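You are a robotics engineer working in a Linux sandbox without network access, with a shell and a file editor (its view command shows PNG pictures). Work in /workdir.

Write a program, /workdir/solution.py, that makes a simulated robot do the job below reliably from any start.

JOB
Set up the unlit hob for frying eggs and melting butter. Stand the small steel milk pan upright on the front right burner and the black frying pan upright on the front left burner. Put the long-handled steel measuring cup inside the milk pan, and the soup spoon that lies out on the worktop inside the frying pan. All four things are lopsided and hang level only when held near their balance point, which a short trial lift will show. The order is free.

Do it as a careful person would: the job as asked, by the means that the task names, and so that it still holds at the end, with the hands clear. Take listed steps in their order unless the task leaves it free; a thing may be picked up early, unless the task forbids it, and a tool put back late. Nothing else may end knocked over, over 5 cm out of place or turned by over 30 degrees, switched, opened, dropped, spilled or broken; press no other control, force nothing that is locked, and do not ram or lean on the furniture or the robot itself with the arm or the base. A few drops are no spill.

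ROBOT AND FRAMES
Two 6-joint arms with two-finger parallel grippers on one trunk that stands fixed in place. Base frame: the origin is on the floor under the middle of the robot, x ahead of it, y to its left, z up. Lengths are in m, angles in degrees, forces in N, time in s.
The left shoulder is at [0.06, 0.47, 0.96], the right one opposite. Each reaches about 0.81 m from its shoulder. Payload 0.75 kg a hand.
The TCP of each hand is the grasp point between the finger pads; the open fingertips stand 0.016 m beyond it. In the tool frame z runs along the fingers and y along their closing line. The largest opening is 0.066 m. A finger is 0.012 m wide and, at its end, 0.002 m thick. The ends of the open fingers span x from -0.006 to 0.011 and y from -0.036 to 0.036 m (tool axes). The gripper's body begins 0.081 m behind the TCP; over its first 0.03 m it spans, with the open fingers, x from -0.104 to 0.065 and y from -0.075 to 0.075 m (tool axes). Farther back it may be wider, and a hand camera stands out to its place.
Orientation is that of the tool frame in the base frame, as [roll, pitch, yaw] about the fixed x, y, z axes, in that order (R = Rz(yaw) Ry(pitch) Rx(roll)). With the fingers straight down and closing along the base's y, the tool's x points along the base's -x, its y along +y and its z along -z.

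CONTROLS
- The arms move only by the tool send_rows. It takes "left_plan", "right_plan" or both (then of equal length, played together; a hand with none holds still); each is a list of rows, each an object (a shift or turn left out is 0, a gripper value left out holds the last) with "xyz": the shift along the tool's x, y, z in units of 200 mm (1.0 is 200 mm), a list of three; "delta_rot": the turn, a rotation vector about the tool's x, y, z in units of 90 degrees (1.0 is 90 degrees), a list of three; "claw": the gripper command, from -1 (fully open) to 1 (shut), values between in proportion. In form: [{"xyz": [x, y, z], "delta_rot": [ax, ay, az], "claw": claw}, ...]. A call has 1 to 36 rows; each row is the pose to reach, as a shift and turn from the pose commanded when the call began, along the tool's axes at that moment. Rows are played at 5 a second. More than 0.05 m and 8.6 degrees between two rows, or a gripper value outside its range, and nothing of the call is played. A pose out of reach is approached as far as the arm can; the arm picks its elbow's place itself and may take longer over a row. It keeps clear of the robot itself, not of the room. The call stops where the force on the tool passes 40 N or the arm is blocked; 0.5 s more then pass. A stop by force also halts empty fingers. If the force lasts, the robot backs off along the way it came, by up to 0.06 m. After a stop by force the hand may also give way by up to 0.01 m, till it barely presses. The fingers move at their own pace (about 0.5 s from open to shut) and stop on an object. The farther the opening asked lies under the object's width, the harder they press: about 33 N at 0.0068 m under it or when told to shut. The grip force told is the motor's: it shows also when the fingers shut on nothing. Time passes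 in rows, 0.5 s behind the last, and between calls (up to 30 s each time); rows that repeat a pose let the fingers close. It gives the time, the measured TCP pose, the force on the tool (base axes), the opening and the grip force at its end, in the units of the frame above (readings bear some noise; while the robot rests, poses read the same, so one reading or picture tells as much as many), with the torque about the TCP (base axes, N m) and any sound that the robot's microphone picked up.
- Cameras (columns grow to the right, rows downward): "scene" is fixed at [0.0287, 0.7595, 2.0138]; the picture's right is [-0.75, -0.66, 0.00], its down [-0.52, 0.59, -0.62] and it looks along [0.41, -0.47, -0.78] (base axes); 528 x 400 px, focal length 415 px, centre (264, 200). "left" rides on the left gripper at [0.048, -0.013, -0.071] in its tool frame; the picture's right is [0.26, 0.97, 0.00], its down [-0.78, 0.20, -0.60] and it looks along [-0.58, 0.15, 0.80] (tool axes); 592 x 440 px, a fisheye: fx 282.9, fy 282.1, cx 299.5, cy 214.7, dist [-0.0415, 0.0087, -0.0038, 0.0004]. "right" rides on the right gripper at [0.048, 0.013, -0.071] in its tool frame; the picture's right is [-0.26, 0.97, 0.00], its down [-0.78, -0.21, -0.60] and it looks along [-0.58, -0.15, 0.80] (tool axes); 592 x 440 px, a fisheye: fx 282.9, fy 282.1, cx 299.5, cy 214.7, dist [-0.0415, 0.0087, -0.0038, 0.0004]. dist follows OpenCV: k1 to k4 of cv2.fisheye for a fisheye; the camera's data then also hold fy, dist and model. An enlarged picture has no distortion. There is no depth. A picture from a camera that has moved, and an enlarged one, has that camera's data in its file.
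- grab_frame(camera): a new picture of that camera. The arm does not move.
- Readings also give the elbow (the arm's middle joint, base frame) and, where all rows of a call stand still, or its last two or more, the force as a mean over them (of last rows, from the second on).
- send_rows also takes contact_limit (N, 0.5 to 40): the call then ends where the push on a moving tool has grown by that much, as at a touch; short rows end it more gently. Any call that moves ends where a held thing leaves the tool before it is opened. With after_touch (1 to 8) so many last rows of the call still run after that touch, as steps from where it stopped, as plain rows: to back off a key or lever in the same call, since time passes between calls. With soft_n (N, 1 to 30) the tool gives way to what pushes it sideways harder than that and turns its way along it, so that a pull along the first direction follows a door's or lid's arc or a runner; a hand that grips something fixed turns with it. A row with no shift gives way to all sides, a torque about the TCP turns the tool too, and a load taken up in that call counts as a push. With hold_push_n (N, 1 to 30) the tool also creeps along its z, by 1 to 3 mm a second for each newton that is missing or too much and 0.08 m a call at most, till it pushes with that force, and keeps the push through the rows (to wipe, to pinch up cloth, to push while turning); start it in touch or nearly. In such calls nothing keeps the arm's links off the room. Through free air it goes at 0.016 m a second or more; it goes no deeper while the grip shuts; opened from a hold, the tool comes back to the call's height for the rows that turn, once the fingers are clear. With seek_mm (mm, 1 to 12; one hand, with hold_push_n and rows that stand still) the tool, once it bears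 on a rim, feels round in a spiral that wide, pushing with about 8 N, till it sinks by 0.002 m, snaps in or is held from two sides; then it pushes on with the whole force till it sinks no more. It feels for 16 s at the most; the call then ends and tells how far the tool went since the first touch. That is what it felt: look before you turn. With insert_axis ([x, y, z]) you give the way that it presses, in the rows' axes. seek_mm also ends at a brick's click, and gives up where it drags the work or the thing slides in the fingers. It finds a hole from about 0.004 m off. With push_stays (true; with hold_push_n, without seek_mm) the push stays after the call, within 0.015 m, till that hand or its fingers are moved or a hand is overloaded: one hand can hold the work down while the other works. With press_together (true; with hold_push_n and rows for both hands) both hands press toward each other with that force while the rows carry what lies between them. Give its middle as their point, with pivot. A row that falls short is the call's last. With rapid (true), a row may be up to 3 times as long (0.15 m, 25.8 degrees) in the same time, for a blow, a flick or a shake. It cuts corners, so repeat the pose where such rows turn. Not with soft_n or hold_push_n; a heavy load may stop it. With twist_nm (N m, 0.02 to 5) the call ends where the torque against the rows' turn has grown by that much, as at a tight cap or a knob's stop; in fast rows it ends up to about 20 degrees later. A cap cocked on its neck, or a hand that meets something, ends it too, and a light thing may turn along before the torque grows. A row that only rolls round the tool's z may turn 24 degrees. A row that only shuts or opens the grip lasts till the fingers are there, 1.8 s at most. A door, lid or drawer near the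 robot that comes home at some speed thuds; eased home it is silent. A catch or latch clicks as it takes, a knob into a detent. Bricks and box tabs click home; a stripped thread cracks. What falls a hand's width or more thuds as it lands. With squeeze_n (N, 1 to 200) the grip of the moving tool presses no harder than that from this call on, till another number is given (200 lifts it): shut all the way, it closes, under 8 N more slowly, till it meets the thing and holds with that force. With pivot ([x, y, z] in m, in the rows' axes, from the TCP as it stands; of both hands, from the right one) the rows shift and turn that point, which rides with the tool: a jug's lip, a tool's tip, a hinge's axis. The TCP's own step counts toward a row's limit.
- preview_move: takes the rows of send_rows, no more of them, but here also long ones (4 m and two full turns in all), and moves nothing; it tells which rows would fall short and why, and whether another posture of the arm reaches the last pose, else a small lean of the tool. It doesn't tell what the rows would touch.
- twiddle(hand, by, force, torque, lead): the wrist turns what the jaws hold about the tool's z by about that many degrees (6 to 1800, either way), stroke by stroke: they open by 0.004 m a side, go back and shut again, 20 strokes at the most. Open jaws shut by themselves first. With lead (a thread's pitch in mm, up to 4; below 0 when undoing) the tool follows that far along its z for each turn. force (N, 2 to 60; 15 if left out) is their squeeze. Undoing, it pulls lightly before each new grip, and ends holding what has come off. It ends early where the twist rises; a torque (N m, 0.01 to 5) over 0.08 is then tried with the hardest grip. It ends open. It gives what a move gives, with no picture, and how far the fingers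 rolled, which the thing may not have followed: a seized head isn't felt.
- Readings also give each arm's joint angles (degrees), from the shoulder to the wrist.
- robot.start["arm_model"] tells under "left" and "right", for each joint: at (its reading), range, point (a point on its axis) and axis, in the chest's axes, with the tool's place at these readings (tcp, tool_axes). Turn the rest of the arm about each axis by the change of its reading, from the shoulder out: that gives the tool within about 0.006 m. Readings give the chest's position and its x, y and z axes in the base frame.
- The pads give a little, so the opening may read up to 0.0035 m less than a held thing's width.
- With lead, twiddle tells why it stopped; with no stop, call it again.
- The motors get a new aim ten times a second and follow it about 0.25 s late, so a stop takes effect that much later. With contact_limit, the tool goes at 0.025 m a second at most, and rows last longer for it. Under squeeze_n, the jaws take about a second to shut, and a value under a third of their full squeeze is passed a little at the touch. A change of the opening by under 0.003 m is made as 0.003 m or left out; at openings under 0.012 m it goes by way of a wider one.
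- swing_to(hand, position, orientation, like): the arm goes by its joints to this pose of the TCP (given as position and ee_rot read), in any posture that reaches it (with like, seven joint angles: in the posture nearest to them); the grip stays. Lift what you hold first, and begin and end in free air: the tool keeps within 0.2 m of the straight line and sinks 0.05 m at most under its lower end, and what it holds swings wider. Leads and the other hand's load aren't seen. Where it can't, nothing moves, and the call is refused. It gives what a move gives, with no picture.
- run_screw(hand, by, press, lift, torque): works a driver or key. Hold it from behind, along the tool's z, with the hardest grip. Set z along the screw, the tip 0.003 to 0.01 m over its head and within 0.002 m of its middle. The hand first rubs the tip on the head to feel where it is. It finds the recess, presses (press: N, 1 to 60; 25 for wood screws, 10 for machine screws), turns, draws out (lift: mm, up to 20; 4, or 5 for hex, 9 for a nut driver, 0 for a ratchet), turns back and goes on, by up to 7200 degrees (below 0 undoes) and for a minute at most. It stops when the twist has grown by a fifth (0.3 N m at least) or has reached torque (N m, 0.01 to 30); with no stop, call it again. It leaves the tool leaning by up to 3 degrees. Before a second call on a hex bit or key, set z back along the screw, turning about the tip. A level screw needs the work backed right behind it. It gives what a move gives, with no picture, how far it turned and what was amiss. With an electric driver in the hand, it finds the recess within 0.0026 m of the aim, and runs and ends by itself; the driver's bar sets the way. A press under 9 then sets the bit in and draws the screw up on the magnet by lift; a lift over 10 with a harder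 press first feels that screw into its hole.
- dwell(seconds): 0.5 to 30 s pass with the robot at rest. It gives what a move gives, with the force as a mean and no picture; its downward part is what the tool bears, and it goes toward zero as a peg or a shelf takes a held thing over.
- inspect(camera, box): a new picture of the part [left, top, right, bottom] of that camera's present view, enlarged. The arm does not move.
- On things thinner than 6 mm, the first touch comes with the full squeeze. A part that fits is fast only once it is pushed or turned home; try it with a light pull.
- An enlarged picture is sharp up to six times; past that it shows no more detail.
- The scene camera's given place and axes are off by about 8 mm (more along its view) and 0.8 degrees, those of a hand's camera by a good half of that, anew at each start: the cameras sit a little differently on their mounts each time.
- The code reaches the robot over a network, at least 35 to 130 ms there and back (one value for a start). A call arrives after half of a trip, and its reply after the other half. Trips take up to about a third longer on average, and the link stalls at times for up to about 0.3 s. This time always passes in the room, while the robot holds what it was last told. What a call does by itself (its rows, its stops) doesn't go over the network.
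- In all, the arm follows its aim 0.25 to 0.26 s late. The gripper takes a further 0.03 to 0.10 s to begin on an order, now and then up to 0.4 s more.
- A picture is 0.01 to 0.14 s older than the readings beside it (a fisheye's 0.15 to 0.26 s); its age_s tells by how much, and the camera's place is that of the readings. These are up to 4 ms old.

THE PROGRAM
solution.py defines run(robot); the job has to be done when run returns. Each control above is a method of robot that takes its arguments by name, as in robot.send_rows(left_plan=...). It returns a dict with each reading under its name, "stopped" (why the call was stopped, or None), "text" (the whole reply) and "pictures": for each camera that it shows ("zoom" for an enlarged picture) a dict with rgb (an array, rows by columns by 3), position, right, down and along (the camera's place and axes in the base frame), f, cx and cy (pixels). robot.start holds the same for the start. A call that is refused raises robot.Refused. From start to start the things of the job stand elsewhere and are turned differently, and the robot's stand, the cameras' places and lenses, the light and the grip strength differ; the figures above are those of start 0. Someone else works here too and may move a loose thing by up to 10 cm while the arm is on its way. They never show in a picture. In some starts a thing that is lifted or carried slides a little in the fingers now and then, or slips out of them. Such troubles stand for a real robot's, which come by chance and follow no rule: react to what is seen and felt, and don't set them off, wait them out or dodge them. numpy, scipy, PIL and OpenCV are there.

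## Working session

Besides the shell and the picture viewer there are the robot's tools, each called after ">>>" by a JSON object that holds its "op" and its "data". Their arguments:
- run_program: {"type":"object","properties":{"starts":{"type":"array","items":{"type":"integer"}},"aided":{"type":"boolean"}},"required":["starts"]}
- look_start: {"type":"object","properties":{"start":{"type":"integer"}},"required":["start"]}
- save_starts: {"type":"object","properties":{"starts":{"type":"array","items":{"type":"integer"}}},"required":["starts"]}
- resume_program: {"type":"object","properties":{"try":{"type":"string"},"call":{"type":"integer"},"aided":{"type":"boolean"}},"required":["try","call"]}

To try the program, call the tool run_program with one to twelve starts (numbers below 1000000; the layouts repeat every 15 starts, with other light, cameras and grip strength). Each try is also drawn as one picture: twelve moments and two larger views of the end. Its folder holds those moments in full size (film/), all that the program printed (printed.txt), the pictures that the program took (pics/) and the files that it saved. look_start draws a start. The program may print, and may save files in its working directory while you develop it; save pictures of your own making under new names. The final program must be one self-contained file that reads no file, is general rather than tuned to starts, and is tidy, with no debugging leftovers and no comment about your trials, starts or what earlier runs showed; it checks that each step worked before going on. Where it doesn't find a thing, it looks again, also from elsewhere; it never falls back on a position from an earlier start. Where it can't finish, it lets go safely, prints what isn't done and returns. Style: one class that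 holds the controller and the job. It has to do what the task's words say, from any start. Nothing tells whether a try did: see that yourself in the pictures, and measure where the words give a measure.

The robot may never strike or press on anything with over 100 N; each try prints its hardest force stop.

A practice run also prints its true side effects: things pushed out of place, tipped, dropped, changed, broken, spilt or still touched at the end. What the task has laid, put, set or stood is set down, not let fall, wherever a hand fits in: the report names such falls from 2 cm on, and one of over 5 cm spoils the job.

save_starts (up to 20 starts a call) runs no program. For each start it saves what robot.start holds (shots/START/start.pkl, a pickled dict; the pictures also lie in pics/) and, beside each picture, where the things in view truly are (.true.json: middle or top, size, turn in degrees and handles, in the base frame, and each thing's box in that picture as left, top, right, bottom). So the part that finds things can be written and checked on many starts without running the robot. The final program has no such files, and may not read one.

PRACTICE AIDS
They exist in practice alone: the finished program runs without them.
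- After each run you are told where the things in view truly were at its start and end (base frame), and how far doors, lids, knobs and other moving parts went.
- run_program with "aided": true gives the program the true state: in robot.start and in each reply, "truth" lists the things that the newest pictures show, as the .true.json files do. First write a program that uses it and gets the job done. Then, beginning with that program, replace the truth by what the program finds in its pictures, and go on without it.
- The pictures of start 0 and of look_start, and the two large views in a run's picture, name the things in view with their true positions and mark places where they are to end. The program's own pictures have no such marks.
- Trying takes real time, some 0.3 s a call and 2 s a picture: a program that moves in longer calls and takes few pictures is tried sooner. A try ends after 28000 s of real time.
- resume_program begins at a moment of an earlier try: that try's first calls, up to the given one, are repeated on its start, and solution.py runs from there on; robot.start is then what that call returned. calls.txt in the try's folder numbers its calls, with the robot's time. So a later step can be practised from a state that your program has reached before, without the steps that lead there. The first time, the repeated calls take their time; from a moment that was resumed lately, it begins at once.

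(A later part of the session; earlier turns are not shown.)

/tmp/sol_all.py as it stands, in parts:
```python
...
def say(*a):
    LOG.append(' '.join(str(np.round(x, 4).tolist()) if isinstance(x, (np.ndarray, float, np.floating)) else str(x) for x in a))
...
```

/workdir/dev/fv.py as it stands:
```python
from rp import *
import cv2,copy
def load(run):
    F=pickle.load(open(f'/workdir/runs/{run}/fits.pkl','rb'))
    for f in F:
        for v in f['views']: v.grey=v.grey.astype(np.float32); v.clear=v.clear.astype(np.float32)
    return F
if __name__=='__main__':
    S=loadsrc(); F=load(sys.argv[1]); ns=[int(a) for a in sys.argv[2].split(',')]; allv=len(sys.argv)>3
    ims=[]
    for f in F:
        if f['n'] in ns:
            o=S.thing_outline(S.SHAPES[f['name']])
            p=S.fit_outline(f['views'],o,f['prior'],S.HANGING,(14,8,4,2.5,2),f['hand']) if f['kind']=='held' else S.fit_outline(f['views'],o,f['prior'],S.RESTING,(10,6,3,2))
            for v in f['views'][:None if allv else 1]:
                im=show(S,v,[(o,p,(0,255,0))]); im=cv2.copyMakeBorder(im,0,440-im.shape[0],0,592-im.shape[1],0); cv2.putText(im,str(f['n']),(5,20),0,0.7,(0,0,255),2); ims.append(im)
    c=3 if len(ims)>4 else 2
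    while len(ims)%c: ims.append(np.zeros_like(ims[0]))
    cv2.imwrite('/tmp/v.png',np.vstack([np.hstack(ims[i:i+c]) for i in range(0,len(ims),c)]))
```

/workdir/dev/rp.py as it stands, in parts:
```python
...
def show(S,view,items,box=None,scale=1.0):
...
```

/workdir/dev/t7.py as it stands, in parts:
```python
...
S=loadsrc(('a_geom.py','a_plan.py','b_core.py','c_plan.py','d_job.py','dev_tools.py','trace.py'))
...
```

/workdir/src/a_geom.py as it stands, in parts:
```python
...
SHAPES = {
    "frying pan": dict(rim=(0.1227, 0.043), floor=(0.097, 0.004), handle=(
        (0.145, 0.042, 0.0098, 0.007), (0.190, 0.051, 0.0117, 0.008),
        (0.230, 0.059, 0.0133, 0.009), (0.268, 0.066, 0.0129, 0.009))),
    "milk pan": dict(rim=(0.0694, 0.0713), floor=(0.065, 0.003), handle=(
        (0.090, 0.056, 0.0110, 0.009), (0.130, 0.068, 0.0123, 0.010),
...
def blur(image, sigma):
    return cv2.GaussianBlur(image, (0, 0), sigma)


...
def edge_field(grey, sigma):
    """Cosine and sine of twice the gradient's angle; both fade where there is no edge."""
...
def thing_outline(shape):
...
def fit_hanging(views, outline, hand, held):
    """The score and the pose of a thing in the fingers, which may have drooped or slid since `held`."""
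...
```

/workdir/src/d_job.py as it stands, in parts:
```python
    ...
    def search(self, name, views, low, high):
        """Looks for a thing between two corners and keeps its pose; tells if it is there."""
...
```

>>> {"op": "run_program", "data": {"starts": [20,16,17,18,26,27,28,29], "aided": true}}

```text
start 20: the program ran to its end; ended at 243 s after 271 calls; force stops 0; side effects: none; picture: runs/010_start20/film.png
truly, at the start (base frame, m): milk pan middle [0.448, -0.513, 0.959], turned -13.0 degrees; front right burner top [0.535, -0.26, 0.957], turned -90.0 degrees; frying pan middle [0.5, 0.547, 0.948], turned 90.0 degrees; front left burner top [0.535, 0.19, 0.957], turned -90.0 degrees; measuring cup middle [0.434, -0.747, 0.936], turned 12.0 degrees; soup spoon middle [0.341, 0.67, 0.919], turned -90.0 degrees; front left burner knob middle [0.398, 0.097, 0.93], turned to 0.0 degrees (shut 0.0, open 180.0); back left burner knob middle [0.398, 0.031, 0.93], turned to 0.0 degrees (shut 0.0, open 180.0); middle burner knob middle [0.398, -0.035, 0.93], turned to 0.0 degrees (shut 0.0, open 180.0); back right burner knob middle [0.398, -0.101, 0.93], turned to 0.0 degrees (shut 0.0, open 180.0); oven function knob middle [0.266, 0.035, 0.812], turned to 0.0 degrees (shut 0.0, open 180.0); front left burner cap middle [0.535, 0.19, 0.938], turned -90.0 degrees; front right burner knob middle [0.398, -0.167, 0.93], turned to 0.0 degrees (shut 0.0, open 180.0); oven temperature knob middle [0.266, -0.155, 0.812], turned to -0.0 degrees (shut 0.0, open 290.0); kettle switch middle [0.622, -0.683, 0.948], turned to -0.0 degrees (shut 0.0, open 14.0); left pan support middle [0.64, 0.188, 0.938], turned -90.0 degrees
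truly, at the end (base frame, m): milk pan middle [0.529, -0.34, 1.006], turned -94.0 degrees; front right burner top [0.535, -0.26, 0.957], turned -90.0 degrees; frying pan middle [0.534, 0.268, 0.995], turned 89.0 degrees; front left burner top [0.535, 0.19, 0.957], turned -90.0 degrees; measuring cup middle [0.564, -0.261, 0.999], turned 9.0 degrees; soup spoon middle [0.527, 0.188, 0.971], turned -61.0 degrees; oven temperature knob middle [0.266, -0.155, 0.812], turned to -0.0 degrees (shut 0.0, open 290.0); front right burner knob middle [0.398, -0.167, 0.93], turned to 0.0 degrees (shut 0.0, open 180.0); back right burner knob middle [0.398, -0.101, 0.93], turned to 0.0 degrees (shut 0.0, open 180.0); front left burner knob middle [0.398, 0.097, 0.93], turned to 0.0 degrees (shut 0.0, open 180.0); middle burner knob middle [0.398, -0.035, 0.93], turned to 0.0 degrees (shut 0.0, open 180.0); back left burner knob middle [0.398, 0.031, 0.93], turned to 0.0 degrees (shut 0.0, open 180.0)
truly, parts that move: front left burner knob turns from 0 (shut) to 180 (open) degrees: 0 at the start, 0 to 0 on the way, 0 at the end; back left burner knob turns from 0 (shut) to 180 (open) degrees: 0 at the start, 0 to 0 on the way, 0 at the end; middle burner knob turns from 0 (shut) to 180 (open) degrees: 0 at the start, 0 to 0 on the way, 0 at the end; back right burner knob turns from 0 (shut) to 180 (open) degrees: 0 at the start, 0 to 0 on the way, 0 at the end; oven function knob turns from 0 (shut) to 180 (open) degrees: 0 at the start, 0 to 0 on the way, 0 at the end; front right burner knob turns from 0 (shut) to 180 (open) degrees: 0 at the start, 0 to 0 on the way, 0 at the end; oven temperature knob turns from 0 (shut) to 290 (open) degrees: -0 at the start, -0 to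 -0 on the way, -0 at the end; kettle switch turns from 0 (shut) to 14 (open) degrees: -0 at the start, -0 to -0 on the way, -0 at the end
fail search milk pan t 176

start 16: the program ran to its end; ended at 259 s after 303 calls; force stops 0; side effects: none; picture: runs/010_start16/film.png
truly, at the start (base frame, m): milk pan middle [0.474, -0.535, 0.959], turned 152.0 degrees; front right burner top [0.587, -0.31, 0.957], turned -90.0 degrees; frying pan middle [0.55, 0.497, 0.948], turned 90.0 degrees; front left burner top [0.585, 0.14, 0.957], turned -90.0 degrees; measuring cup middle [0.399, -0.783, 0.936], turned 104.0 degrees; soup spoon middle [0.42, 0.6, 0.919], turned 0.0 degrees; back right burner knob middle [0.448, -0.151, 0.93], turned to 0.0 degrees (shut 0.0, open 180.0); front right burner knob middle [0.448, -0.217, 0.93], turned to 0.0 degrees (shut 0.0, open 180.0); middle burner knob middle [0.448, -0.085, 0.93], turned to 0.0 degrees (shut 0.0, open 180.0); front left burner knob middle [0.448, 0.047, 0.93], turned to 0.0 degrees (shut 0.0, open 180.0); back left burner knob middle [0.448, -0.019, 0.93], turned to 0.0 degrees (shut 0.0, open 180.0); oven temperature knob middle [0.316, -0.205, 0.812], turned to -0.0 degrees (shut 0.0, open 290.0); oven function knob middle [0.316, -0.015, 0.812], turned to 0.0 degrees (shut 0.0, open 180.0); front right burner cap middle [0.585, -0.31, 0.938], turned -90.0 degrees; front left burner cap middle [0.585, 0.14, 0.938], turned -90.0 degrees
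truly, at the end (base frame, m): milk pan middle [0.509, -0.31, 1.006], turned -179.0 degrees; front right burner top [0.587, -0.31, 0.957], turned -90.0 degrees; frying pan middle [0.585, 0.214, 0.995], turned 89.0 degrees; front left burner top [0.585, 0.14, 0.957], turned -90.0 degrees; measuring cup middle [0.557, -0.34, 1.0], turned -132.0 degrees; soup spoon middle [0.579, 0.14, 0.971], turned -30.0 degrees; oven temperature knob middle [0.316, -0.205, 0.812], turned to -0.0 degrees (shut 0.0, open 290.0); front right burner knob middle [0.448, -0.217, 0.93], turned to 0.0 degrees (shut 0.0, open 180.0); back right burner knob middle [0.448, -0.151, 0.93], turned to 0.0 degrees (shut 0.0, open 180.0); middle burner knob middle [0.448, -0.085, 0.93], turned to 0.0 degrees (shut 0.0, open 180.0)
truly, parts that move: back right burner knob turns from 0 (shut) to 180 (open) degrees: 0 at the start, 0 to 0 on the way, 0 at the end; front right burner knob turns from 0 (shut) to 180 (open) degrees: 0 at the start, 0 to 0 on the way, 0 at the end; middle burner knob turns from 0 (shut) to 180 (open) degrees: 0 at the start, 0 to 0 on the way, 0 at the end; front left burner knob turns from 0 (shut) to 180 (open) degrees: 0 at the start, 0 to 0 on the way, 0 at the end; back left burner knob turns from 0 (shut) to 180 (open) degrees: 0 at the start, 0 to 0 on the way, 0 at the end; oven temperature knob turns from 0 (shut) to 290 (open) degrees: -0 at the start, -0 to -0 on the way, -0 at the end; oven function knob turns from 0 (shut) to 180 (open) degrees: 0 at the start, 0 to 0 on the way, 0 at the end; built-in fridge door turns from 0 (shut) to 90 (open) degrees: 0 at the start, 0 to 0 on the way, 0 at the end
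STOP 44.5 stopped in row 3 (left hand): the held thing left the tool; the comman
fail carry frying pan t 44

start 17: the program ran to its end; ended at 237 s after 269 calls; force stops 0; side effects: none; picture: runs/010_start17/film.png
truly, at the start (base frame, m): milk pan middle [0.506, -0.51, 0.959], turned -5.0 degrees; front right burner top [0.585, -0.26, 0.957], turned -90.0 degrees; frying pan middle [0.55, 0.547, 0.948], turned 90.0 degrees; front left burner top [0.585, 0.19, 0.957], turned -90.0 degrees; measuring cup middle [0.468, -0.691, 0.936], turned -145.0 degrees; soup spoon middle [0.351, 0.702, 0.919], turned -72.0 degrees; front left burner knob middle [0.448, 0.097, 0.93], turned to 0.0 degrees (shut 0.0, open 180.0); back left burner knob middle [0.448, 0.031, 0.93], turned to 0.0 degrees (shut 0.0, open 180.0); middle burner knob middle [0.448, -0.035, 0.93], turned to 0.0 degrees (shut 0.0, open 180.0); oven function knob middle [0.316, 0.035, 0.812], turned to 0.0 degrees (shut 0.0, open 180.0); back right burner knob middle [0.448, -0.101, 0.93], turned to 0.0 degrees (shut 0.0, open 180.0); front left burner cap middle [0.585, 0.19, 0.938], turned -90.0 degrees; front right burner knob middle [0.448, -0.167, 0.93], turned to 0.0 degrees (shut 0.0, open 180.0); oven temperature knob middle [0.316, -0.155, 0.812], turned to 0.0 degrees (shut 0.0, open 290.0)
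truly, at the end (base frame, m): milk pan middle [0.577, -0.34, 1.006], turned -95.0 degrees; front right burner top [0.585, -0.26, 0.957], turned -90.0 degrees; frying pan middle [0.592, 0.271, 0.995], turned 84.0 degrees; front left burner top [0.585, 0.19, 0.957], turned -90.0 degrees; measuring cup middle [0.551, -0.282, 1.0], turned -156.0 degrees; soup spoon middle [0.575, 0.189, 0.971], turned -36.0 degrees; oven temperature knob middle [0.316, -0.155, 0.812], turned to 0.0 degrees (shut 0.0, open 290.0); front right burner knob middle [0.448, -0.167, 0.93], turned to 0.0 degrees (shut 0.0, open 180.0); back right burner knob middle [0.448, -0.101, 0.93], turned to 0.0 degrees (shut 0.0, open 180.0); front left burner knob middle [0.448, 0.097, 0.93], turned to 0.0 degrees (shut 0.0, open 180.0); middle burner knob middle [0.448, -0.035, 0.93], turned to 0.0 degrees (shut 0.0, open 180.0)
truly, parts that move: front left burner knob turns from 0 (shut) to 180 (open) degrees: 0 at the start, 0 to 0 on the way, 0 at the end; back left burner knob turns from 0 (shut) to 180 (open) degrees: 0 at the start, 0 to 0 on the way, 0 at the end; middle burner knob turns from 0 (shut) to 180 (open) degrees: 0 at the start, 0 to 0 on the way, 0 at the end; oven function knob turns from 0 (shut) to 180 (open) degrees: 0 at the start, 0 to 0 on the way, 0 at the end; back right burner knob turns from 0 (shut) to 180 (open) degrees: 0 at the start, 0 to 0 on the way, 0 at the end; front right burner knob turns from 0 (shut) to 180 (open) degrees: 0 at the start, 0 to 0 on the way, 0 at the end; oven temperature knob turns from 0 (shut) to 290 (open) degrees: 0 at the start, 0 to 0 on the way, 0 at the end; kettle switch turns from 0 (shut) to 14 (open) degrees: 0 at the start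, 0 to 0 on the way, 0 at the end

start 18: the program ran to its end; ended at 346 s after 379 calls; force stops 0; side effects: none; picture: runs/010_start18/film.png
truly, at the start (base frame, m): milk pan middle [0.393, -0.528, 0.959], turned -176.0 degrees; front right burner top [0.585, -0.31, 0.957], turned -90.0 degrees; frying pan middle [0.55, 0.497, 0.948], turned 90.0 degrees; front left burner top [0.585, 0.14, 0.957], turned -90.0 degrees; measuring cup middle [0.48, -0.723, 0.936], turned 48.0 degrees; soup spoon middle [0.372, 0.644, 0.919], turned -90.0 degrees; back right burner knob middle [0.448, -0.151, 0.93], turned to 0.0 degrees (shut 0.0, open 180.0); middle burner knob middle [0.448, -0.085, 0.93], turned to 0.0 degrees (shut 0.0, open 180.0); front right burner knob middle [0.448, -0.217, 0.93], turned to 0.0 degrees (shut 0.0, open 180.0); back left burner knob middle [0.448, -0.019, 0.93], turned to 0.0 degrees (shut 0.0, open 180.0); front left burner knob middle [0.448, 0.047, 0.93], turned to 0.0 degrees (shut 0.0, open 180.0); oven temperature knob middle [0.316, -0.205, 0.812], turned to 0.0 degrees (shut 0.0, open 290.0); oven function knob middle [0.316, -0.015, 0.812], turned to -0.0 degrees (shut 0.0, open 180.0); front right burner cap middle [0.585, -0.31, 0.938], turned -90.0 degrees
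truly, at the end (base frame, m): milk pan middle [0.513, -0.307, 1.006], turned 179.0 degrees; front right burner top [0.585, -0.31, 0.957], turned -90.0 degrees; frying pan middle [0.587, 0.215, 0.995], turned 90.0 degrees; front left burner top [0.585, 0.14, 0.957], turned -90.0 degrees; measuring cup middle [0.603, -0.292, 0.999], turned 61.0 degrees; soup spoon middle [0.583, 0.135, 0.971], turned -30.0 degrees; oven temperature knob middle [0.316, -0.205, 0.812], turned to 0.0 degrees (shut 0.0, open 290.0); front right burner knob middle [0.448, -0.217, 0.93], turned to 0.0 degrees (shut 0.0, open 180.0); back right burner knob middle [0.448, -0.151, 0.93], turned to 0.0 degrees (shut 0.0, open 180.0); middle burner knob middle [0.448, -0.085, 0.93], turned to 0.0 degrees (shut 0.0, open 180.0)
truly, parts that move: back right burner knob turns from 0 (shut) to 180 (open) degrees: 0 at the start, 0 to 0 on the way, 0 at the end; middle burner knob turns from 0 (shut) to 180 (open) degrees: 0 at the start, 0 to 0 on the way, 0 at the end; front right burner knob turns from 0 (shut) to 180 (open) degrees: 0 at the start, 0 to 0 on the way, 0 at the end; back left burner knob turns from 0 (shut) to 180 (open) degrees: 0 at the start, 0 to 0 on the way, 0 at the end; front left burner knob turns from 0 (shut) to 180 (open) degrees: 0 at the start, 0 to 0 on the way, 0 at the end; oven temperature knob turns from 0 (shut) to 290 (open) degrees: 0 at the start, 0 to 0 on the way, 0 at the end; oven function knob turns from 0 (shut) to 180 (open) degrees: -0 at the start, -0 to -0 on the way, -0 at the end; kettle switch turns from 0 (shut) to 14 (open) degrees: -0 at the start, -0 to -0 on the way, -0 at the end
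fail stands_still milk pan t 225

start 26: the program ran to its end; ended at 230 s after 265 calls; force stops 0; side effects: none; picture: runs/010_start26/film.png
truly, at the start (base frame, m): milk pan middle [0.416, -0.51, 0.959], turned 174.0 degrees; front right burner top [0.585, -0.26, 0.957], turned -90.0 degrees; frying pan middle [0.55, 0.547, 0.948], turned 90.0 degrees; front left burner top [0.585, 0.19, 0.957], turned -90.0 degrees; measuring cup middle [0.368, -0.732, 0.936], turned 156.0 degrees; soup spoon middle [0.341, 0.562, 0.919], turned -77.0 degrees; front right burner knob middle [0.448, -0.167, 0.93], turned to 0.0 degrees (shut 0.0, open 180.0); back right burner knob middle [0.448, -0.101, 0.93], turned to 0.0 degrees (shut 0.0, open 180.0); front left burner knob middle [0.448, 0.097, 0.93], turned to 0.0 degrees (shut 0.0, open 180.0); back left burner knob middle [0.448, 0.031, 0.93], turned to 0.0 degrees (shut 0.0, open 180.0); middle burner knob middle [0.448, -0.035, 0.93], turned to 0.0 degrees (shut 0.0, open 180.0); oven temperature knob middle [0.316, -0.155, 0.812], turned to 0.0 degrees (shut 0.0, open 290.0); oven function knob middle [0.316, 0.035, 0.812], turned to -0.0 degrees (shut 0.0, open 180.0); front right burner cap middle [0.585, -0.26, 0.938], turned -90.0 degrees; front left burner cap middle [0.585, 0.19, 0.938], turned -90.0 degrees; right pan support middle [0.69, -0.258, 0.938], turned -90.0 degrees
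truly, at the end (base frame, m): milk pan middle [0.508, -0.26, 1.006], turned -177.0 degrees; front right burner top [0.585, -0.26, 0.957], turned -90.0 degrees; frying pan middle [0.592, 0.271, 0.995], turned 82.0 degrees; front left burner top [0.585, 0.19, 0.957], turned -90.0 degrees; measuring cup middle [0.559, -0.287, 1.0], turned -133.0 degrees; soup spoon middle [0.579, 0.194, 0.971], turned -36.0 degrees; oven temperature knob middle [0.316, -0.155, 0.812], turned to 0.0 degrees (shut 0.0, open 290.0); front right burner knob middle [0.448, -0.167, 0.93], turned to 0.0 degrees (shut 0.0, open 180.0); back right burner knob middle [0.448, -0.101, 0.93], turned to 0.0 degrees (shut 0.0, open 180.0); front left burner knob middle [0.448, 0.097, 0.93], turned to 0.0 degrees (shut 0.0, open 180.0); middle burner knob middle [0.448, -0.035, 0.93], turned to 0.0 degrees (shut 0.0, open 180.0)
truly, parts that move: front right burner knob turns from 0 (shut) to 180 (open) degrees: 0 at the start, 0 to 0 on the way, 0 at the end; back right burner knob turns from 0 (shut) to 180 (open) degrees: 0 at the start, 0 to 0 on the way, 0 at the end; front left burner knob turns from 0 (shut) to 180 (open) degrees: 0 at the start, 0 to 0 on the way, 0 at the end; back left burner knob turns from 0 (shut) to 180 (open) degrees: 0 at the start, 0 to 0 on the way, 0 at the end; middle burner knob turns from 0 (shut) to 180 (open) degrees: 0 at the start, 0 to 0 on the way, 0 at the end; oven temperature knob turns from 0 (shut) to 290 (open) degrees: 0 at the start, 0 to 0 on the way, 0 at the end; oven function knob turns from 0 (shut) to 180 (open) degrees: -0 at the start, -0 to -0 on the way, -0 at the end; built-in fridge door turns from 0 (shut) to 90 (open) degrees: 0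 at the start, 0 to 0 on the way, 0 at the end

start 27: the program ran to its end; ended at 396 s after 412 calls; force stops 0; side effects: none; picture: runs/010_start27/film.png
truly, at the start (base frame, m): milk pan middle [0.394, -0.491, 0.959], turned -169.0 degrees; front right burner top [0.585, -0.26, 0.957], turned -90.0 degrees; frying pan middle [0.55, 0.547, 0.948], turned 90.0 degrees; front left burner top [0.585, 0.19, 0.957], turned -90.0 degrees; measuring cup middle [0.49, -0.702, 0.936], turned -100.0 degrees; soup spoon middle [0.378, 0.681, 0.919], turned -90.0 degrees; front right burner knob middle [0.448, -0.167, 0.93], turned to 0.0 degrees (shut 0.0, open 180.0); back right burner knob middle [0.448, -0.101, 0.93], turned to 0.0 degrees (shut 0.0, open 180.0); front left burner knob middle [0.448, 0.097, 0.93], turned to 0.0 degrees (shut 0.0, open 180.0); back left burner knob middle [0.448, 0.031, 0.93], turned to 0.0 degrees (shut 0.0, open 180.0); middle burner knob middle [0.448, -0.035, 0.93], turned to 0.0 degrees (shut 0.0, open 180.0); oven temperature knob middle [0.316, -0.155, 0.812], turned to -0.0 degrees (shut 0.0, open 290.0); oven function knob middle [0.316, 0.035, 0.812], turned to 0.0 degrees (shut 0.0, open 180.0); front right burner cap middle [0.585, -0.26, 0.938], turned -90.0 degrees; front left burner cap middle [0.585, 0.19, 0.938], turned -90.0 degrees; right pan support middle [0.69, -0.258, 0.938], turned -90.0 degrees
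truly, at the end (base frame, m): milk pan middle [0.514, -0.256, 1.006], turned -179.0 degrees; front right burner top [0.585, -0.26, 0.957], turned -90.0 degrees; frying pan middle [0.587, 0.267, 0.995], turned 90.0 degrees; front left burner top [0.585, 0.19, 0.957], turned -90.0 degrees; measuring cup middle [0.561, -0.283, 1.0], turned -134.0 degrees; soup spoon middle [0.583, 0.191, 0.971], turned -30.0 degrees; oven temperature knob middle [0.316, -0.155, 0.812], turned to -0.0 degrees (shut 0.0, open 290.0); front right burner knob middle [0.448, -0.167, 0.93], turned to 0.0 degrees (shut 0.0, open 180.0); front left burner knob middle [0.448, 0.097, 0.93], turned to 0.0 degrees (shut 0.0, open 180.0); back right burner knob middle [0.448, -0.101, 0.93], turned to 0.0 degrees (shut 0.0, open 180.0)
truly, parts that move: front right burner knob turns from 0 (shut) to 180 (open) degrees: 0 at the start, 0 to 0 on the way, 0 at the end; back right burner knob turns from 0 (shut) to 180 (open) degrees: 0 at the start, 0 to 0 on the way, 0 at the end; front left burner knob turns from 0 (shut) to 180 (open) degrees: 0 at the start, 0 to 0 on the way, 0 at the end; back left burner knob turns from 0 (shut) to 180 (open) degrees: 0 at the start, 0 to 0 on the way, 0 at the end; middle burner knob turns from 0 (shut) to 180 (open) degrees: 0 at the start, 0 to 0 on the way, 0 at the end; oven temperature knob turns from 0 (shut) to 290 (open) degrees: -0 at the start, -0 to -0 on the way, -0 at the end; oven function knob turns from 0 (shut) to 180 (open) degrees: 0 at the start, 0 to 0 on the way, 0 at the end; built-in fridge door turns from 0 (shut) to 90 (open) degrees: 0 at the start, 0 to 0 on the way, 0 at the end
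fail firmly_held frying pan t 45
fail lift frying pan t 45
fail track measuring cup t 233
fail reach measuring cup t 233
fail stands_still milk pan t 284

start 28: the program ran to its end; ended at 269 s after 279 calls; force stops 0; side effects: none; picture: runs/010_start28/film.png
truly, at the start (base frame, m): milk pan middle [0.423, -0.475, 0.959], turned 90.0 degrees; front right burner top [0.535, -0.31, 0.957], turned -90.0 degrees; frying pan middle [0.5, 0.497, 0.948], turned 90.0 degrees; front left burner top [0.535, 0.14, 0.957], turned -90.0 degrees; measuring cup middle [0.342, -0.72, 0.936], turned -1.0 degrees; soup spoon middle [0.316, 0.601, 0.919], turned -74.0 degrees; front left burner knob middle [0.398, 0.047, 0.93], turned to 0.0 degrees (shut 0.0, open 180.0); front right burner knob middle [0.398, -0.217, 0.93], turned to 0.0 degrees (shut 0.0, open 180.0); back right burner knob middle [0.398, -0.151, 0.93], turned to 0.0 degrees (shut 0.0, open 180.0); back left burner knob middle [0.398, -0.019, 0.93], turned to 0.0 degrees (shut 0.0, open 180.0); middle burner knob middle [0.398, -0.085, 0.93], turned to 0.0 degrees (shut 0.0, open 180.0); front left burner cap middle [0.535, 0.14, 0.938], turned -90.0 degrees; oven temperature knob middle [0.266, -0.205, 0.812], turned to 0.0 degrees (shut 0.0, open 290.0); oven function knob middle [0.266, -0.015, 0.812], turned to -0.0 degrees (shut 0.0, open 180.0); front right burner cap middle [0.535, -0.31, 0.938], turned -90.0 degrees; left pan support middle [0.64, 0.138, 0.938], turned -90.0 degrees
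truly, at the end (base frame, m): milk pan middle [0.458, -0.307, 1.006], turned 179.0 degrees; front right burner top [0.535, -0.31, 0.957], turned -90.0 degrees; frying pan middle [0.535, 0.213, 0.995], turned 88.0 degrees; front left burner top [0.535, 0.14, 0.957], turned -90.0 degrees; measuring cup middle [0.557, -0.315, 0.999], turned -4.0 degrees; soup spoon middle [0.525, 0.133, 0.971], turned -33.0 degrees; oven temperature knob middle [0.266, -0.205, 0.812], turned to 0.0 degrees (shut 0.0, open 290.0); front right burner knob middle [0.398, -0.217, 0.93], turned to 0.0 degrees (shut 0.0, open 180.0); back right burner knob middle [0.398, -0.151, 0.93], turned to 0.0 degrees (shut 0.0, open 180.0); middle burner knob middle [0.398, -0.085, 0.93], turned to 0.0 degrees (shut 0.0, open 180.0); front left burner knob middle [0.398, 0.047, 0.93], turned to 0.0 degrees (shut 0.0, open 180.0); back left burner knob middle [0.398, -0.019, 0.93], turned to 0.0 degrees (shut 0.0, open 180.0)
truly, parts that move: front left burner knob turns from 0 (shut) to 180 (open) degrees: 0 at the start, 0 to 0 on the way, 0 at the end; front right burner knob turns from 0 (shut) to 180 (open) degrees: 0 at the start, 0 to 0 on the way, 0 at the end; back right burner knob turns from 0 (shut) to 180 (open) degrees: 0 at the start, 0 to 0 on the way, 0 at the end; back left burner knob turns from 0 (shut) to 180 (open) degrees: 0 at the start, 0 to 0 on the way, 0 at the end; middle burner knob turns from 0 (shut) to 180 (open) degrees: 0 at the start, 0 to 0 on the way, 0 at the end; oven temperature knob turns from 0 (shut) to 290 (open) degrees: 0 at the start, 0 to 0 on the way, 0 at the end; oven function knob turns from 0 (shut) to 180 (open) degrees: -0 at the start, -0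 to -0 on the way, -0 at the end; kettle switch turns from 0 (shut) to 14 (open) degrees: -0 at the start, -0 to -0 on the way, -0 at the end
fail track soup spoon t 82
fail reach soup spoon t 82

start 29: the program ran to its end; ended at 235 s after 262 calls; force stops 0; side effects: none; picture: runs/010_start29/film.png
truly, at the start (base frame, m): milk pan middle [0.423, -0.375, 0.959], turned 90.0 degrees; front right burner top [0.535, -0.21, 0.957], turned -90.0 degrees; frying pan middle [0.5, 0.597, 0.948], turned 90.0 degrees; front left burner top [0.535, 0.24, 0.957], turned -90.0 degrees; measuring cup middle [0.41, -0.609, 0.936], turned 27.0 degrees; soup spoon middle [0.37, 0.7, 0.919], turned 0.0 degrees; front left burner knob middle [0.398, 0.147, 0.93], turned to 0.0 degrees (shut 0.0, open 180.0); front right burner knob middle [0.398, -0.117, 0.93], turned to 0.0 degrees (shut 0.0, open 180.0); back left burner knob middle [0.398, 0.081, 0.93], turned to 0.0 degrees (shut 0.0, open 180.0); back right burner knob middle [0.398, -0.051, 0.93], turned to 0.0 degrees (shut 0.0, open 180.0); middle burner knob middle [0.398, 0.015, 0.93], turned to 0.0 degrees (shut 0.0, open 180.0); front left burner cap middle [0.535, 0.24, 0.938], turned -90.0 degrees; oven temperature knob middle [0.266, -0.105, 0.812], turned to 0.0 degrees (shut 0.0, open 290.0); oven function knob middle [0.266, 0.085, 0.812], turned to -0.0 degrees (shut 0.0, open 180.0); front right burner cap middle [0.535, -0.21, 0.938], turned -90.0 degrees; left pan support middle [0.64, 0.238, 0.938], turned -90.0 degrees
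truly, at the end (base frame, m): milk pan middle [0.457, -0.204, 1.006], turned 177.0 degrees; frying pan middle [0.537, 0.311, 0.995], turned 89.0 degrees; front left burner top [0.535, 0.24, 0.957], turned -90.0 degrees; measuring cup middle [0.554, -0.2, 0.999], turned 17.0 degrees; soup spoon middle [0.536, 0.229, 0.971], turned -2.0 degrees; front left burner knob middle [0.398, 0.147, 0.93], turned to 0.0 degrees (shut 0.0, open 180.0); oven temperature knob middle [0.266, -0.105, 0.812], turned to 0.0 degrees (shut 0.0, open 290.0); front right burner knob middle [0.398, -0.117, 0.93], turned to 0.0 degrees (shut 0.0, open 180.0); back left burner knob middle [0.398, 0.081, 0.93], turned to 0.0 degrees (shut 0.0, open 180.0); back right burner knob middle [0.398, -0.051, 0.93], turned to 0.0 degrees (shut 0.0, open 180.0); middle burner knob middle [0.398, 0.015, 0.93], turned to 0.0 degrees (shut 0.0, open 180.0)
truly, parts that move: front left burner knob turns from 0 (shut) to 180 (open) degrees: 0 at the start, 0 to 0 on the way, 0 at the end; front right burner knob turns from 0 (shut) to 180 (open) degrees: 0 at the start, 0 to 0 on the way, 0 at the end; back left burner knob turns from 0 (shut) to 180 (open) degrees: 0 at the start, 0 to 0 on the way, 0 at the end; back right burner knob turns from 0 (shut) to 180 (open) degrees: 0 at the start, 0 to 0 on the way, 0 at the end; middle burner knob turns from 0 (shut) to 180 (open) degrees: 0 at the start, 0 to 0 on the way, 0 at the end; oven temperature knob turns from 0 (shut) to 290 (open) degrees: 0 at the start, 0 to 0 on the way, 0 at the end; oven function knob turns from 0 (shut) to 180 (open) degrees: -0 at the start, -0 to -0 on the way, -0 at the end; built-in fridge door turns from 0 (shut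) to 90 (open) degrees: 0 at the start, 0 to 0 on the way, 0 at the end
fail search frying pan t 65
```

```bash
cd /workdir && cat > dev/seg.sh <<'E'
#!/bin/bash
# seg.sh RUN "start regex" "end regex" [nth]
sed -e 's/ cpu.*//' -e 's/ lag \[\([^|]*\)|[^]]*\]/ lag \1/' -e 's/F \[[^]]*\]//' -e 's/ truth / T/' -e 's/frying pan/FP/; s/milk pan/MP/; s/measuring cup/CUP/; s/soup spoon/SP/; s/firmly_held/fh/' -e 's/^ *//' /workdir/runs/$1/say.txt | cut -c1-180 | awk -v a="$2" -v b="$3" -v n="${4:-1}" '$0 ~ a {c++; if (c==n) p=1} p; p && $0 ~ b {exit}' | grep -vE "^> |^fix|^< (lift|carry|set_down|try|reach|look_for)"
E
chmod +x dev/seg.sh; dev/seg.sh 010_start16 "> lift FP" "< look_for FP" | grep -v "before opening SP" | head -14; echo; dev/seg.sh 010_start27 "> lift FP" "< look_for FP" | grep -v "before opening SP"| head -10;  echo; grep -h "stands_still" runs/010*/say.txt | cut -c1-150 | sed 's/< stands_still//; s/truth.*//'; python3 dev/t10.py 010
```

```text
grip 0 #37 t 40 at [0.5043, 0.5002, 0.9357] lag 0.3 -0.8 1.6   open 0.0036
play 3 #38 t 41 at [0.5018, 0.5008, 0.9452] lag 5.2 -0.8 26.6   open 0.0036 
play 2 #39 t 42 at [0.502, 0.5005, 0.9583] lag 4.8 -0.7 29.0   open 0.0043 
< fh FP ok [0.62] #41 err [2.1, -0.4, 0.8] yaw 0.1 tilt 4.5/5 T[0.548, 0.498, 0.965, 90.0, 0.91, 1.02] slide -1 droop [-3.0, -0.0, -1.0]
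play 3 #42 t 44 at [0.5017, 0.4857, 0.9754] lag 0.0 0.0 0.0   open 0.0000 stopped in row 3 (left hand): the held thing left the tool; the commanded pose is now the measured one
< give_up_load FP ok [] #42 err [-3.8, 7.7, 44.3] yaw -2.9 tilt 4.3/0 T[0.552, 0.474, 0.948, 92.0, 0.91, 0.986] slide -1 droop [-3.0, -0.0, -1.0]
before opening FP [0.552, 0.474, 0.948] 92.0 tilt 0 #43 t 44 at [0.5017, 0.4857, 0.9754] lag 0.0 0.0 0.0   open 0.0000
grip 0.028 #44 t 46 at [0.5018, 0.4856, 0.9756] lag -0.1 0.1 -0.2   open 0.0281
play 7 #45 t 48 at [0.4796, 0.5153, 1.0288] lag -1.1 1.5 11.0   open 0.0281 
grip 0.066 #46 t 49 at [0.4792, 0.5163, 1.031] lag -0.7 0.4 8.8   open 0.0660
play 15 #47 t 53 at [0.4657, 0.5236, 1.116] lag -3.3 -0.7 6.0   open 0.0660 
play 11 #49 t 56 at [0.4627, 0.4079, 1.1178] lag -1.5 -0.1 4.1   open 0.0660 
< search FP ok [[0.64, 0.27, 0.26], [0.21, 0.21, 0.21]] #51 err [1.2, -2.3, 0.0] yaw 0.2 tilt 0.0/0 T[0.552, 0.474, 0.948, 92.0, 0.91, 0.986] 

grip 0 #37 t 43 at [0.4911, 0.5639, 0.9371] lag 0.2 0.0 2.2   open 0.0027
play 3 #38 t 44 at [0.4879, 0.5637, 0.9427] lag 5.1 0.9 30.9   open 0.0027 
play 2 #39 t 45 at [0.4903, 0.5639, 0.9674] lag 2.5 0.4 25.7   open 0.0023 
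< fh FP FAIL [0.1, 0.33, 0.07, 0.28, 0.52, 0.2, 0.04, 0.09, 0.05] #41 err [-9.1, 2.6, 0.5] yaw 6.3 tilt 1.4/2 T[0.557, 0.527, 0.953, 82.0, 0.907, 1.0] slide 26 droop [-1.0, -0.0, 2
play 2 #42 t 48 at [0.4902, 0.5647, 0.9621] lag 2.4 -0.4 9.1   open 0.0021 
play 2 #43 t 48 at [0.4914, 0.5654, 0.9581] lag 1.3 -0.9 -1.8   open 0.0017 
play 2 #44 t 50 at [0.4953, 0.5667, 0.956] lag -2.6 -2.0 -14.7   open 0.0019 
< give_up_load FP ok [] #44 err [-5.6, 22.9, 21.3] yaw 11.8 tilt 2.4/5 T[0.56, 0.526, 0.949, 79.0, 0.892, 1.007] slide 26 droop [-1.0, -0.0, 2.0]
before opening FP [0.56, 0.526, 0.949] 79.0 tilt 5 #45 t 50 at [0.4953, 0.5667, 0.956] lag -2.6 -2.0 -14.7   open 0.0019
grip 0.028 #46 t 51 at [0.4925, 0.5646, 0.9388] lag 0.4 0.1 2.3   open 0.0277

   frying pan ok [0.64] #140 err [0.6, 1.3, 0.0] yaw 0.7 tilt 0.0/0 
   milk pan ok [0.53] #283 err [-0.5, 0.1, -0.0] yaw 0.5 tilt 0.0/0 
   frying pan ok [0.56] #111 err [0.2, -1.8, 0.0] yaw 0.4 tilt 0.0/0 
   milk pan ok [0.52] #247 err [1.3, 0.3, 0.0] yaw 0.9 tilt 0.0/0 
   frying pan ok [0.54] #106 err [-0.3, 1.4, -0.0] yaw -0.4 tilt 0.0/0 
   milk pan FAIL [0.16] #241 err [0.4, 2.2, -0.0] yaw -1.1 tilt 0.0/0 
   milk pan ok [0.41] #356 err [-0.4, 0.9, -0.0] yaw -0.4 tilt 0.0/0 
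   frying pan ok [0.55] #106 err [-0.2, -0.4, -0.0] yaw 0.4 tilt 0.0/0 
   milk pan ok [0.33] #250 err [0.6, 0.2, 0.0] yaw -0.6 tilt 0.0/0 
   frying pan ok [0.52] #108 err [0.9, 2.3, 0.0] yaw -0.1 tilt 0.0/0 
   milk pan ok [0.51] #240 err [2.7, 0.4, 0.0] yaw 1.4 tilt 0.0/0 
   frying pan ok [0.63] #139 err [-0.1, 1.4, 0.0] yaw 0.1 tilt 0.0/0 
   milk pan FAIL [0.15] #284 err [6.9, 5.5, -0.0] yaw 1.4 tilt 0.0/0 
   milk pan ok [0.56] #388 err [-2.0, 0.3, -0.0] yaw -0.3 tilt 0.0/0 
   frying pan ok [0.38] #123 err [1.4, -1.0, 0.0] yaw -0.4 tilt 0.0/0 
   milk pan ok [0.44] #259 err [1.8, 1.1, 0.0] yaw 0.1 tilt 0.0/0 
   frying pan ok [0.48] #114 err [2.7, -1.3, 0.0] yaw 0.1 tilt 0.0/0 
   milk pan ok [0.51] #241 err [-0.7, -0.1, -0.0] yaw -0.0 tilt 0.0/0 
start16 fryi F20 w2.6-4.0 jump10 t6 | soup F20 w4.3-4.3 jump2 t3 | milk F20 w4.0-4.3 jump2 t4 | meas F20 w15.8-15.8 jump2 t12
start17 fryi F33 w3.1-3.2 jump2 t2 | soup F33 w4.9-4.9 jump2 t2 | milk F33 w3.1-3.2 jump2 t3 | meas F33 w15.3-15.4 jump2 t10
start18 fryi F33 w2.3-2.7 jump2 t2 | soup F32 w5.1-5.1 jump2 t4 | milk F32 w3.9-3.9 jump2 t3 | meas F33 w14.4-14.4 jump2 t13 | meas F33 w3.5-3.5 jump3 t10
start20 fryi F28 w3.2-3.8 jump1 t3 | soup F28 w4.9-4.9 jump1 t6 | milk F28 w3.0-3.0 jump6 t5 | meas F27 w13.7-13.9 jump3 t13
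start26 fryi F28 w2.1-2.9 jump3 t6 | soup F28 w4.2-4.2 jump2 t13 | milk F28 w3.6-3.9 jump2 t5 | meas F28 w14.6-14.8 jump6 t10
start27 fryi F33 w1.7-2.7 jump28 t5 | fryi F33 w2.3-3.2 jump4 t6 | soup F33 w4.4-4.4 jump1 t7 | milk F33 w4.0-4.0 jump2 t4 | meas F33 w16.9-17.3 jump12 t22 | meas F33 w15.2-15.2 jump3 t10
start28 fryi F28 w3.0-3.6 jump3 t7 | soup F28 w5.0-5.3 jump3 t5 | milk F29 w3.6-3.6 jump1 t2 | meas F28 w13.9-13.9 jump2 t9
start29 fryi F33 w2.4-3.1 jump2 t5 | soup F33 w4.8-4.8 jump3 t4 | milk F33 w3.7-3.7 jump1 t2 | meas F33 w14.3-14.3 jump1 t10
```

```bash
cd /workdir && dev/seg.sh 010_start27 "> lift CUP" "stands_still" | grep -E "fh|grip 0" | sed 's/< fh CUP//; s/T\[.*\] slide/slide/' | cut -c1-150; python3 - <<'E'
import re,glob
import numpy as np
for nm in ('frying pan','milk pan','measuring cup'):
    E=[];Sc=[];D=[];n=0
    for f in sorted(glob.glob('/workdir/runs/010*/say.txt')):
        for l in open(f):
            m=re.search(r'< firmly_held '+nm+r' ok \[(.*?)\] #(\d+) err \[(.*?)\] yaw (\S+) tilt (\S+)/(\S+) .* slide (\S+) droop \[(.*?)\]',l)
            if m:
                sc=eval('['+m[1]+']'); e=eval(m[3]); E.append(np.abs(list(e)+[float(m[4]),float(m[5])-float(m[6])])); Sc.append(max(sc)); n+=len(sc)>1; D.append([float(m[7]),np.linalg.norm(eval(m[8]))])
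    print(nm,len(E),'multi',n,'err p50/p90/max',[np.percentile(E,p,axis=0).round(1).tolist() for p in (50,90,100)],'score',np.percentile(Sc,(0,5,25,50)).round(2),'slide/droop',[np.percentile(D,p,axis=0).round(0).tolist() for p in (0,50,90,100)])
E
```

```text
grip 0 #243 t 261 at [0.4298, -0.6818, 0.9618] lag 0.9 1.5 17.5   open 0.0167
 ok [0.67] #246 err [-0.0, -1.0, 4.3] yaw -0.1 tilt 9.1/9 slide -2 droop [-0.0, 9.0, -1.0]
 ok [0.66] #249 err [-0.2, -0.8, 2.6] yaw 0.2 tilt 1.4/1 slide -1 droop [0.0, 10.0, -0.0]
 ok [0.67] #252 err [0.1, -0.1, 1.4] yaw 0.1 tilt 9.7/10 slide -0 droop [-0.0, 18.0, 0.0]
 ok [0.66] #255 err [-0.2, -0.2, 1.7] yaw -0.1 tilt 8.4/9 slide 0 droop [-0.0, 18.0, 0.0]
 ok [0.65] #258 err [0.1, -0.7, 3.5] yaw 0.4 tilt 9.6/10 slide -1 droop [-0.0, 18.0, 0.0]
 ok [0.59] #261 err [-0.1, -0.4, 1.9] yaw -0.5 tilt 10.6/11 slide -1 droop [-1.0, 18.0, 0.0]
 ok [0.55] #264 err [0.5, 0.6, -1.4] yaw -0.1 tilt 12.3/12 slide 3 droop [-1.0, 19.0, 1.0]
 ok [0.51] #267 err [0.2, 0.3, -0.9] yaw 0.3 tilt 12.8/13 slide 2 droop [-1.0, 19.0, 1.0]
 ok [0.48, 0.46, 0.14, 0.42, 0.36, 0.09, 0.11, 0.1, 0.17] #270 err [0.3, 0.1, -2.0] yaw -0.6 tilt 13.9/14 slide 2 droop [-1.0, 
 ok [0.45, 0.26, 0.24, 0.41, 0.26, 0.09, 0.26, 0.2, 0.17] #273 err [-0.4, -0.1, -2.3] yaw 0.9 tilt 15.1/15 slide 2 droop [-0.0,
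 ok [0.52] #276 err [0.2, 1.3, -2.6] yaw 0.2 tilt 14.7/15 slide 3 droop [-1.0, 20.0, -0.0]
 ok [0.53] #279 err [0.9, 1.1, -3.0] yaw 0.5 tilt 17.0/17 slide 4 droop [-1.0, 20.0, -0.0]
 ok [0.55] #282 err [1.1, 1.1, -3.3] yaw -0.1 tilt 16.8/17 slide 3 droop [-1.0, 20.0, -0.0]
frying pan 73 multi 7 err p50/p90/max [[0.8, 1.4, 1.7, 0.5, 0.6], [9.3, 3.1, 5.9, 6.9, 1.5], [10.4, 4.7, 7.3, 7.7, 2.9]] score [0.48 0.49 0.55 0.6 ] slide/droop [[-7.0, 1.0], [-1.0, 3.0], [3.0, 7.0], [5.0, 8.0]]
milk pan 73 multi 26 err p50/p90/max [[0.7, 1.7, 2.2, 1.0, 0.5], [2.2, 4.3, 7.6, 2.7, 2.9], [6.0, 7.1, 13.1, 5.9, 4.5]] score [0.38 0.43 0.5  0.55] slide/droop [[-10.0, 2.0], [-2.0, 4.0], [3.0, 6.0], [8.0, 11.0]]
measuring cup 163 multi 27 err p50/p90/max [[1.2, 1.0, 1.4, 0.9, 0.8], [3.1, 2.7, 3.6, 3.3, 2.8], [6.4, 6.3, 18.6, 5.4, 14.3]] score [0.3  0.46 0.53 0.59] slide/droop [[-12.0, 0.0], [0.0, 3.0], [3.0, 19.0], [6.0, 31.0]]
```

```bash
cd /workdir && python3 - <<'E'
import re,glob
import numpy as np
for f in sorted(glob.glob('/workdir/runs/010*/say.txt')):
    for l in open(f):
        m=re.search(r'< firmly_held (\w+) \w+ ok \[(.*?)\] #(\d+) err \[(.*?)\] yaw (\S+) tilt (\S+)/(\S+) .* slide (\S+) droop \[(.*?)\]',l)
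        if m and m[1]!='soup':
            e=eval(m[4])
            if abs(e[2])>8 or abs(float(m[6])-float(m[7]))>4.5: print(f[-15:-8],m[1],m[2][:40],m[3],e,m[5],m[6],m[7],m[8],m[9])
E
```

```text
start18 measuring 0.52 247 (2.3, -1.8, -3.0) -1.6 2.3 8 1 6.0, -2.0, -2.0
start18 measuring 0.49, 0.29, 0.55, 0.51, -0.02, -0.0, 0.1 280 (-0.3, -0.6, -2.1) -1.5 6.2 1 -2 2.0, -6.0, 0.0
start18 measuring 0.54 351 (0.7, 4.7, 6.5) 4.2 15.2 9 -5 -5.0, -7.0, -2.0
start18 measuring 0.47, 0.46, 0.49, 0.51, 0.13, 0.12, 0.25 354 (3.4, 5.4, 18.6) 5.4 18.3 4 -12 -5.0, -18.0, -3.0
start26 milk 0.38, 0.24, 0.53, 0.36, 0.36, 0.22, 0.41 146 (1.9, 4.4, -13.1) -2.9 3.4 3 8 -3.0, -5.0, -2.0
start26 milk 0.5, 0.5, 0.46, 0.46, 0.4, 0.41, 0.15, 0 149 (1.2, 4.6, -10.8) -3.2 1.7 3 7 -3.0, -4.0, -2.0
start26 milk 0.47, 0.47, 0.43, 0.46, 0.38, 0.37, 0.14 152 (1.0, 3.7, -10.2) -3.1 0.5 5 7 -3.0, -3.0, -2.0
start26 milk 0.48, 0.51, 0.4, 0.42, 0.34, 0.3, 0.15,  155 (0.4, 3.1, -8.4) -2.1 0.6 5 5 -2.0, -3.0, -2.0
start26 milk 0.45, 0.48, 0.37, 0.45, 0.29, 0.18, 0.12 158 (-0.0, 3.6, -8.1) -2.2 0.6 4 5 -2.0, -4.0, -2.0
start26 milk 0.5, 0.51, 0.42, 0.45, 0.23, 0.25, 0.13, 161 (-0.7, 3.9, -8.7) -2.7 0.8 4 4 -2.0, -4.0, -2.0
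```

```bash
cd /workdir/dev && cat > fv2.py <<'E'
from t7 import *
F=load(sys.argv[1]); ns=[int(a) for a in sys.argv[2].split(',')]; ims=[]
for i,f in enumerate(F):
    if f['n'] in ns:
        o=S.thing_outline(S.SHAPES[f['name']]); V=f['views']
        if V[0].dist is not None: V[0].edges=[S.blur(p,2.0) for p in S.edge_field(V[0].grey,1.5)]
        if f['kind']=='held': p=S.fit_hanging(V,o,f['hand'],f['extra']['held'])[1]; q=f['hand']@f['extra']['gripped']
        else: p=f['prior']; q=None
        for v in V[:2]:
            im=show(S,v,[(o,q,(0,0,255)),(o,p,(0,255,0))]); im=cv2.copyMakeBorder(im,0,440-im.shape[0],0,592-im.shape[1],0); cv2.putText(im,str(f['n']),(5,20),0,0.7,(0,0,255),2); ims.append(im)
cv2.imwrite('/tmp/v.png',np.vstack([np.hstack(ims[i:i+2]) for i in range(0,len(ims),2)]))
E
python3 fv2.py 010_start18 354 && cp /tmp/v.png /tmp/v1.png && python3 fv2.py 010_start26 146 && python3 -c "
import cv2,numpy as np
cv2.imwrite('/tmp/v.png',np.vstack([cv2.imread('/tmp/v1.png'),cv2.imread('/tmp/v.png')]))"
```

```text
(no output)
```

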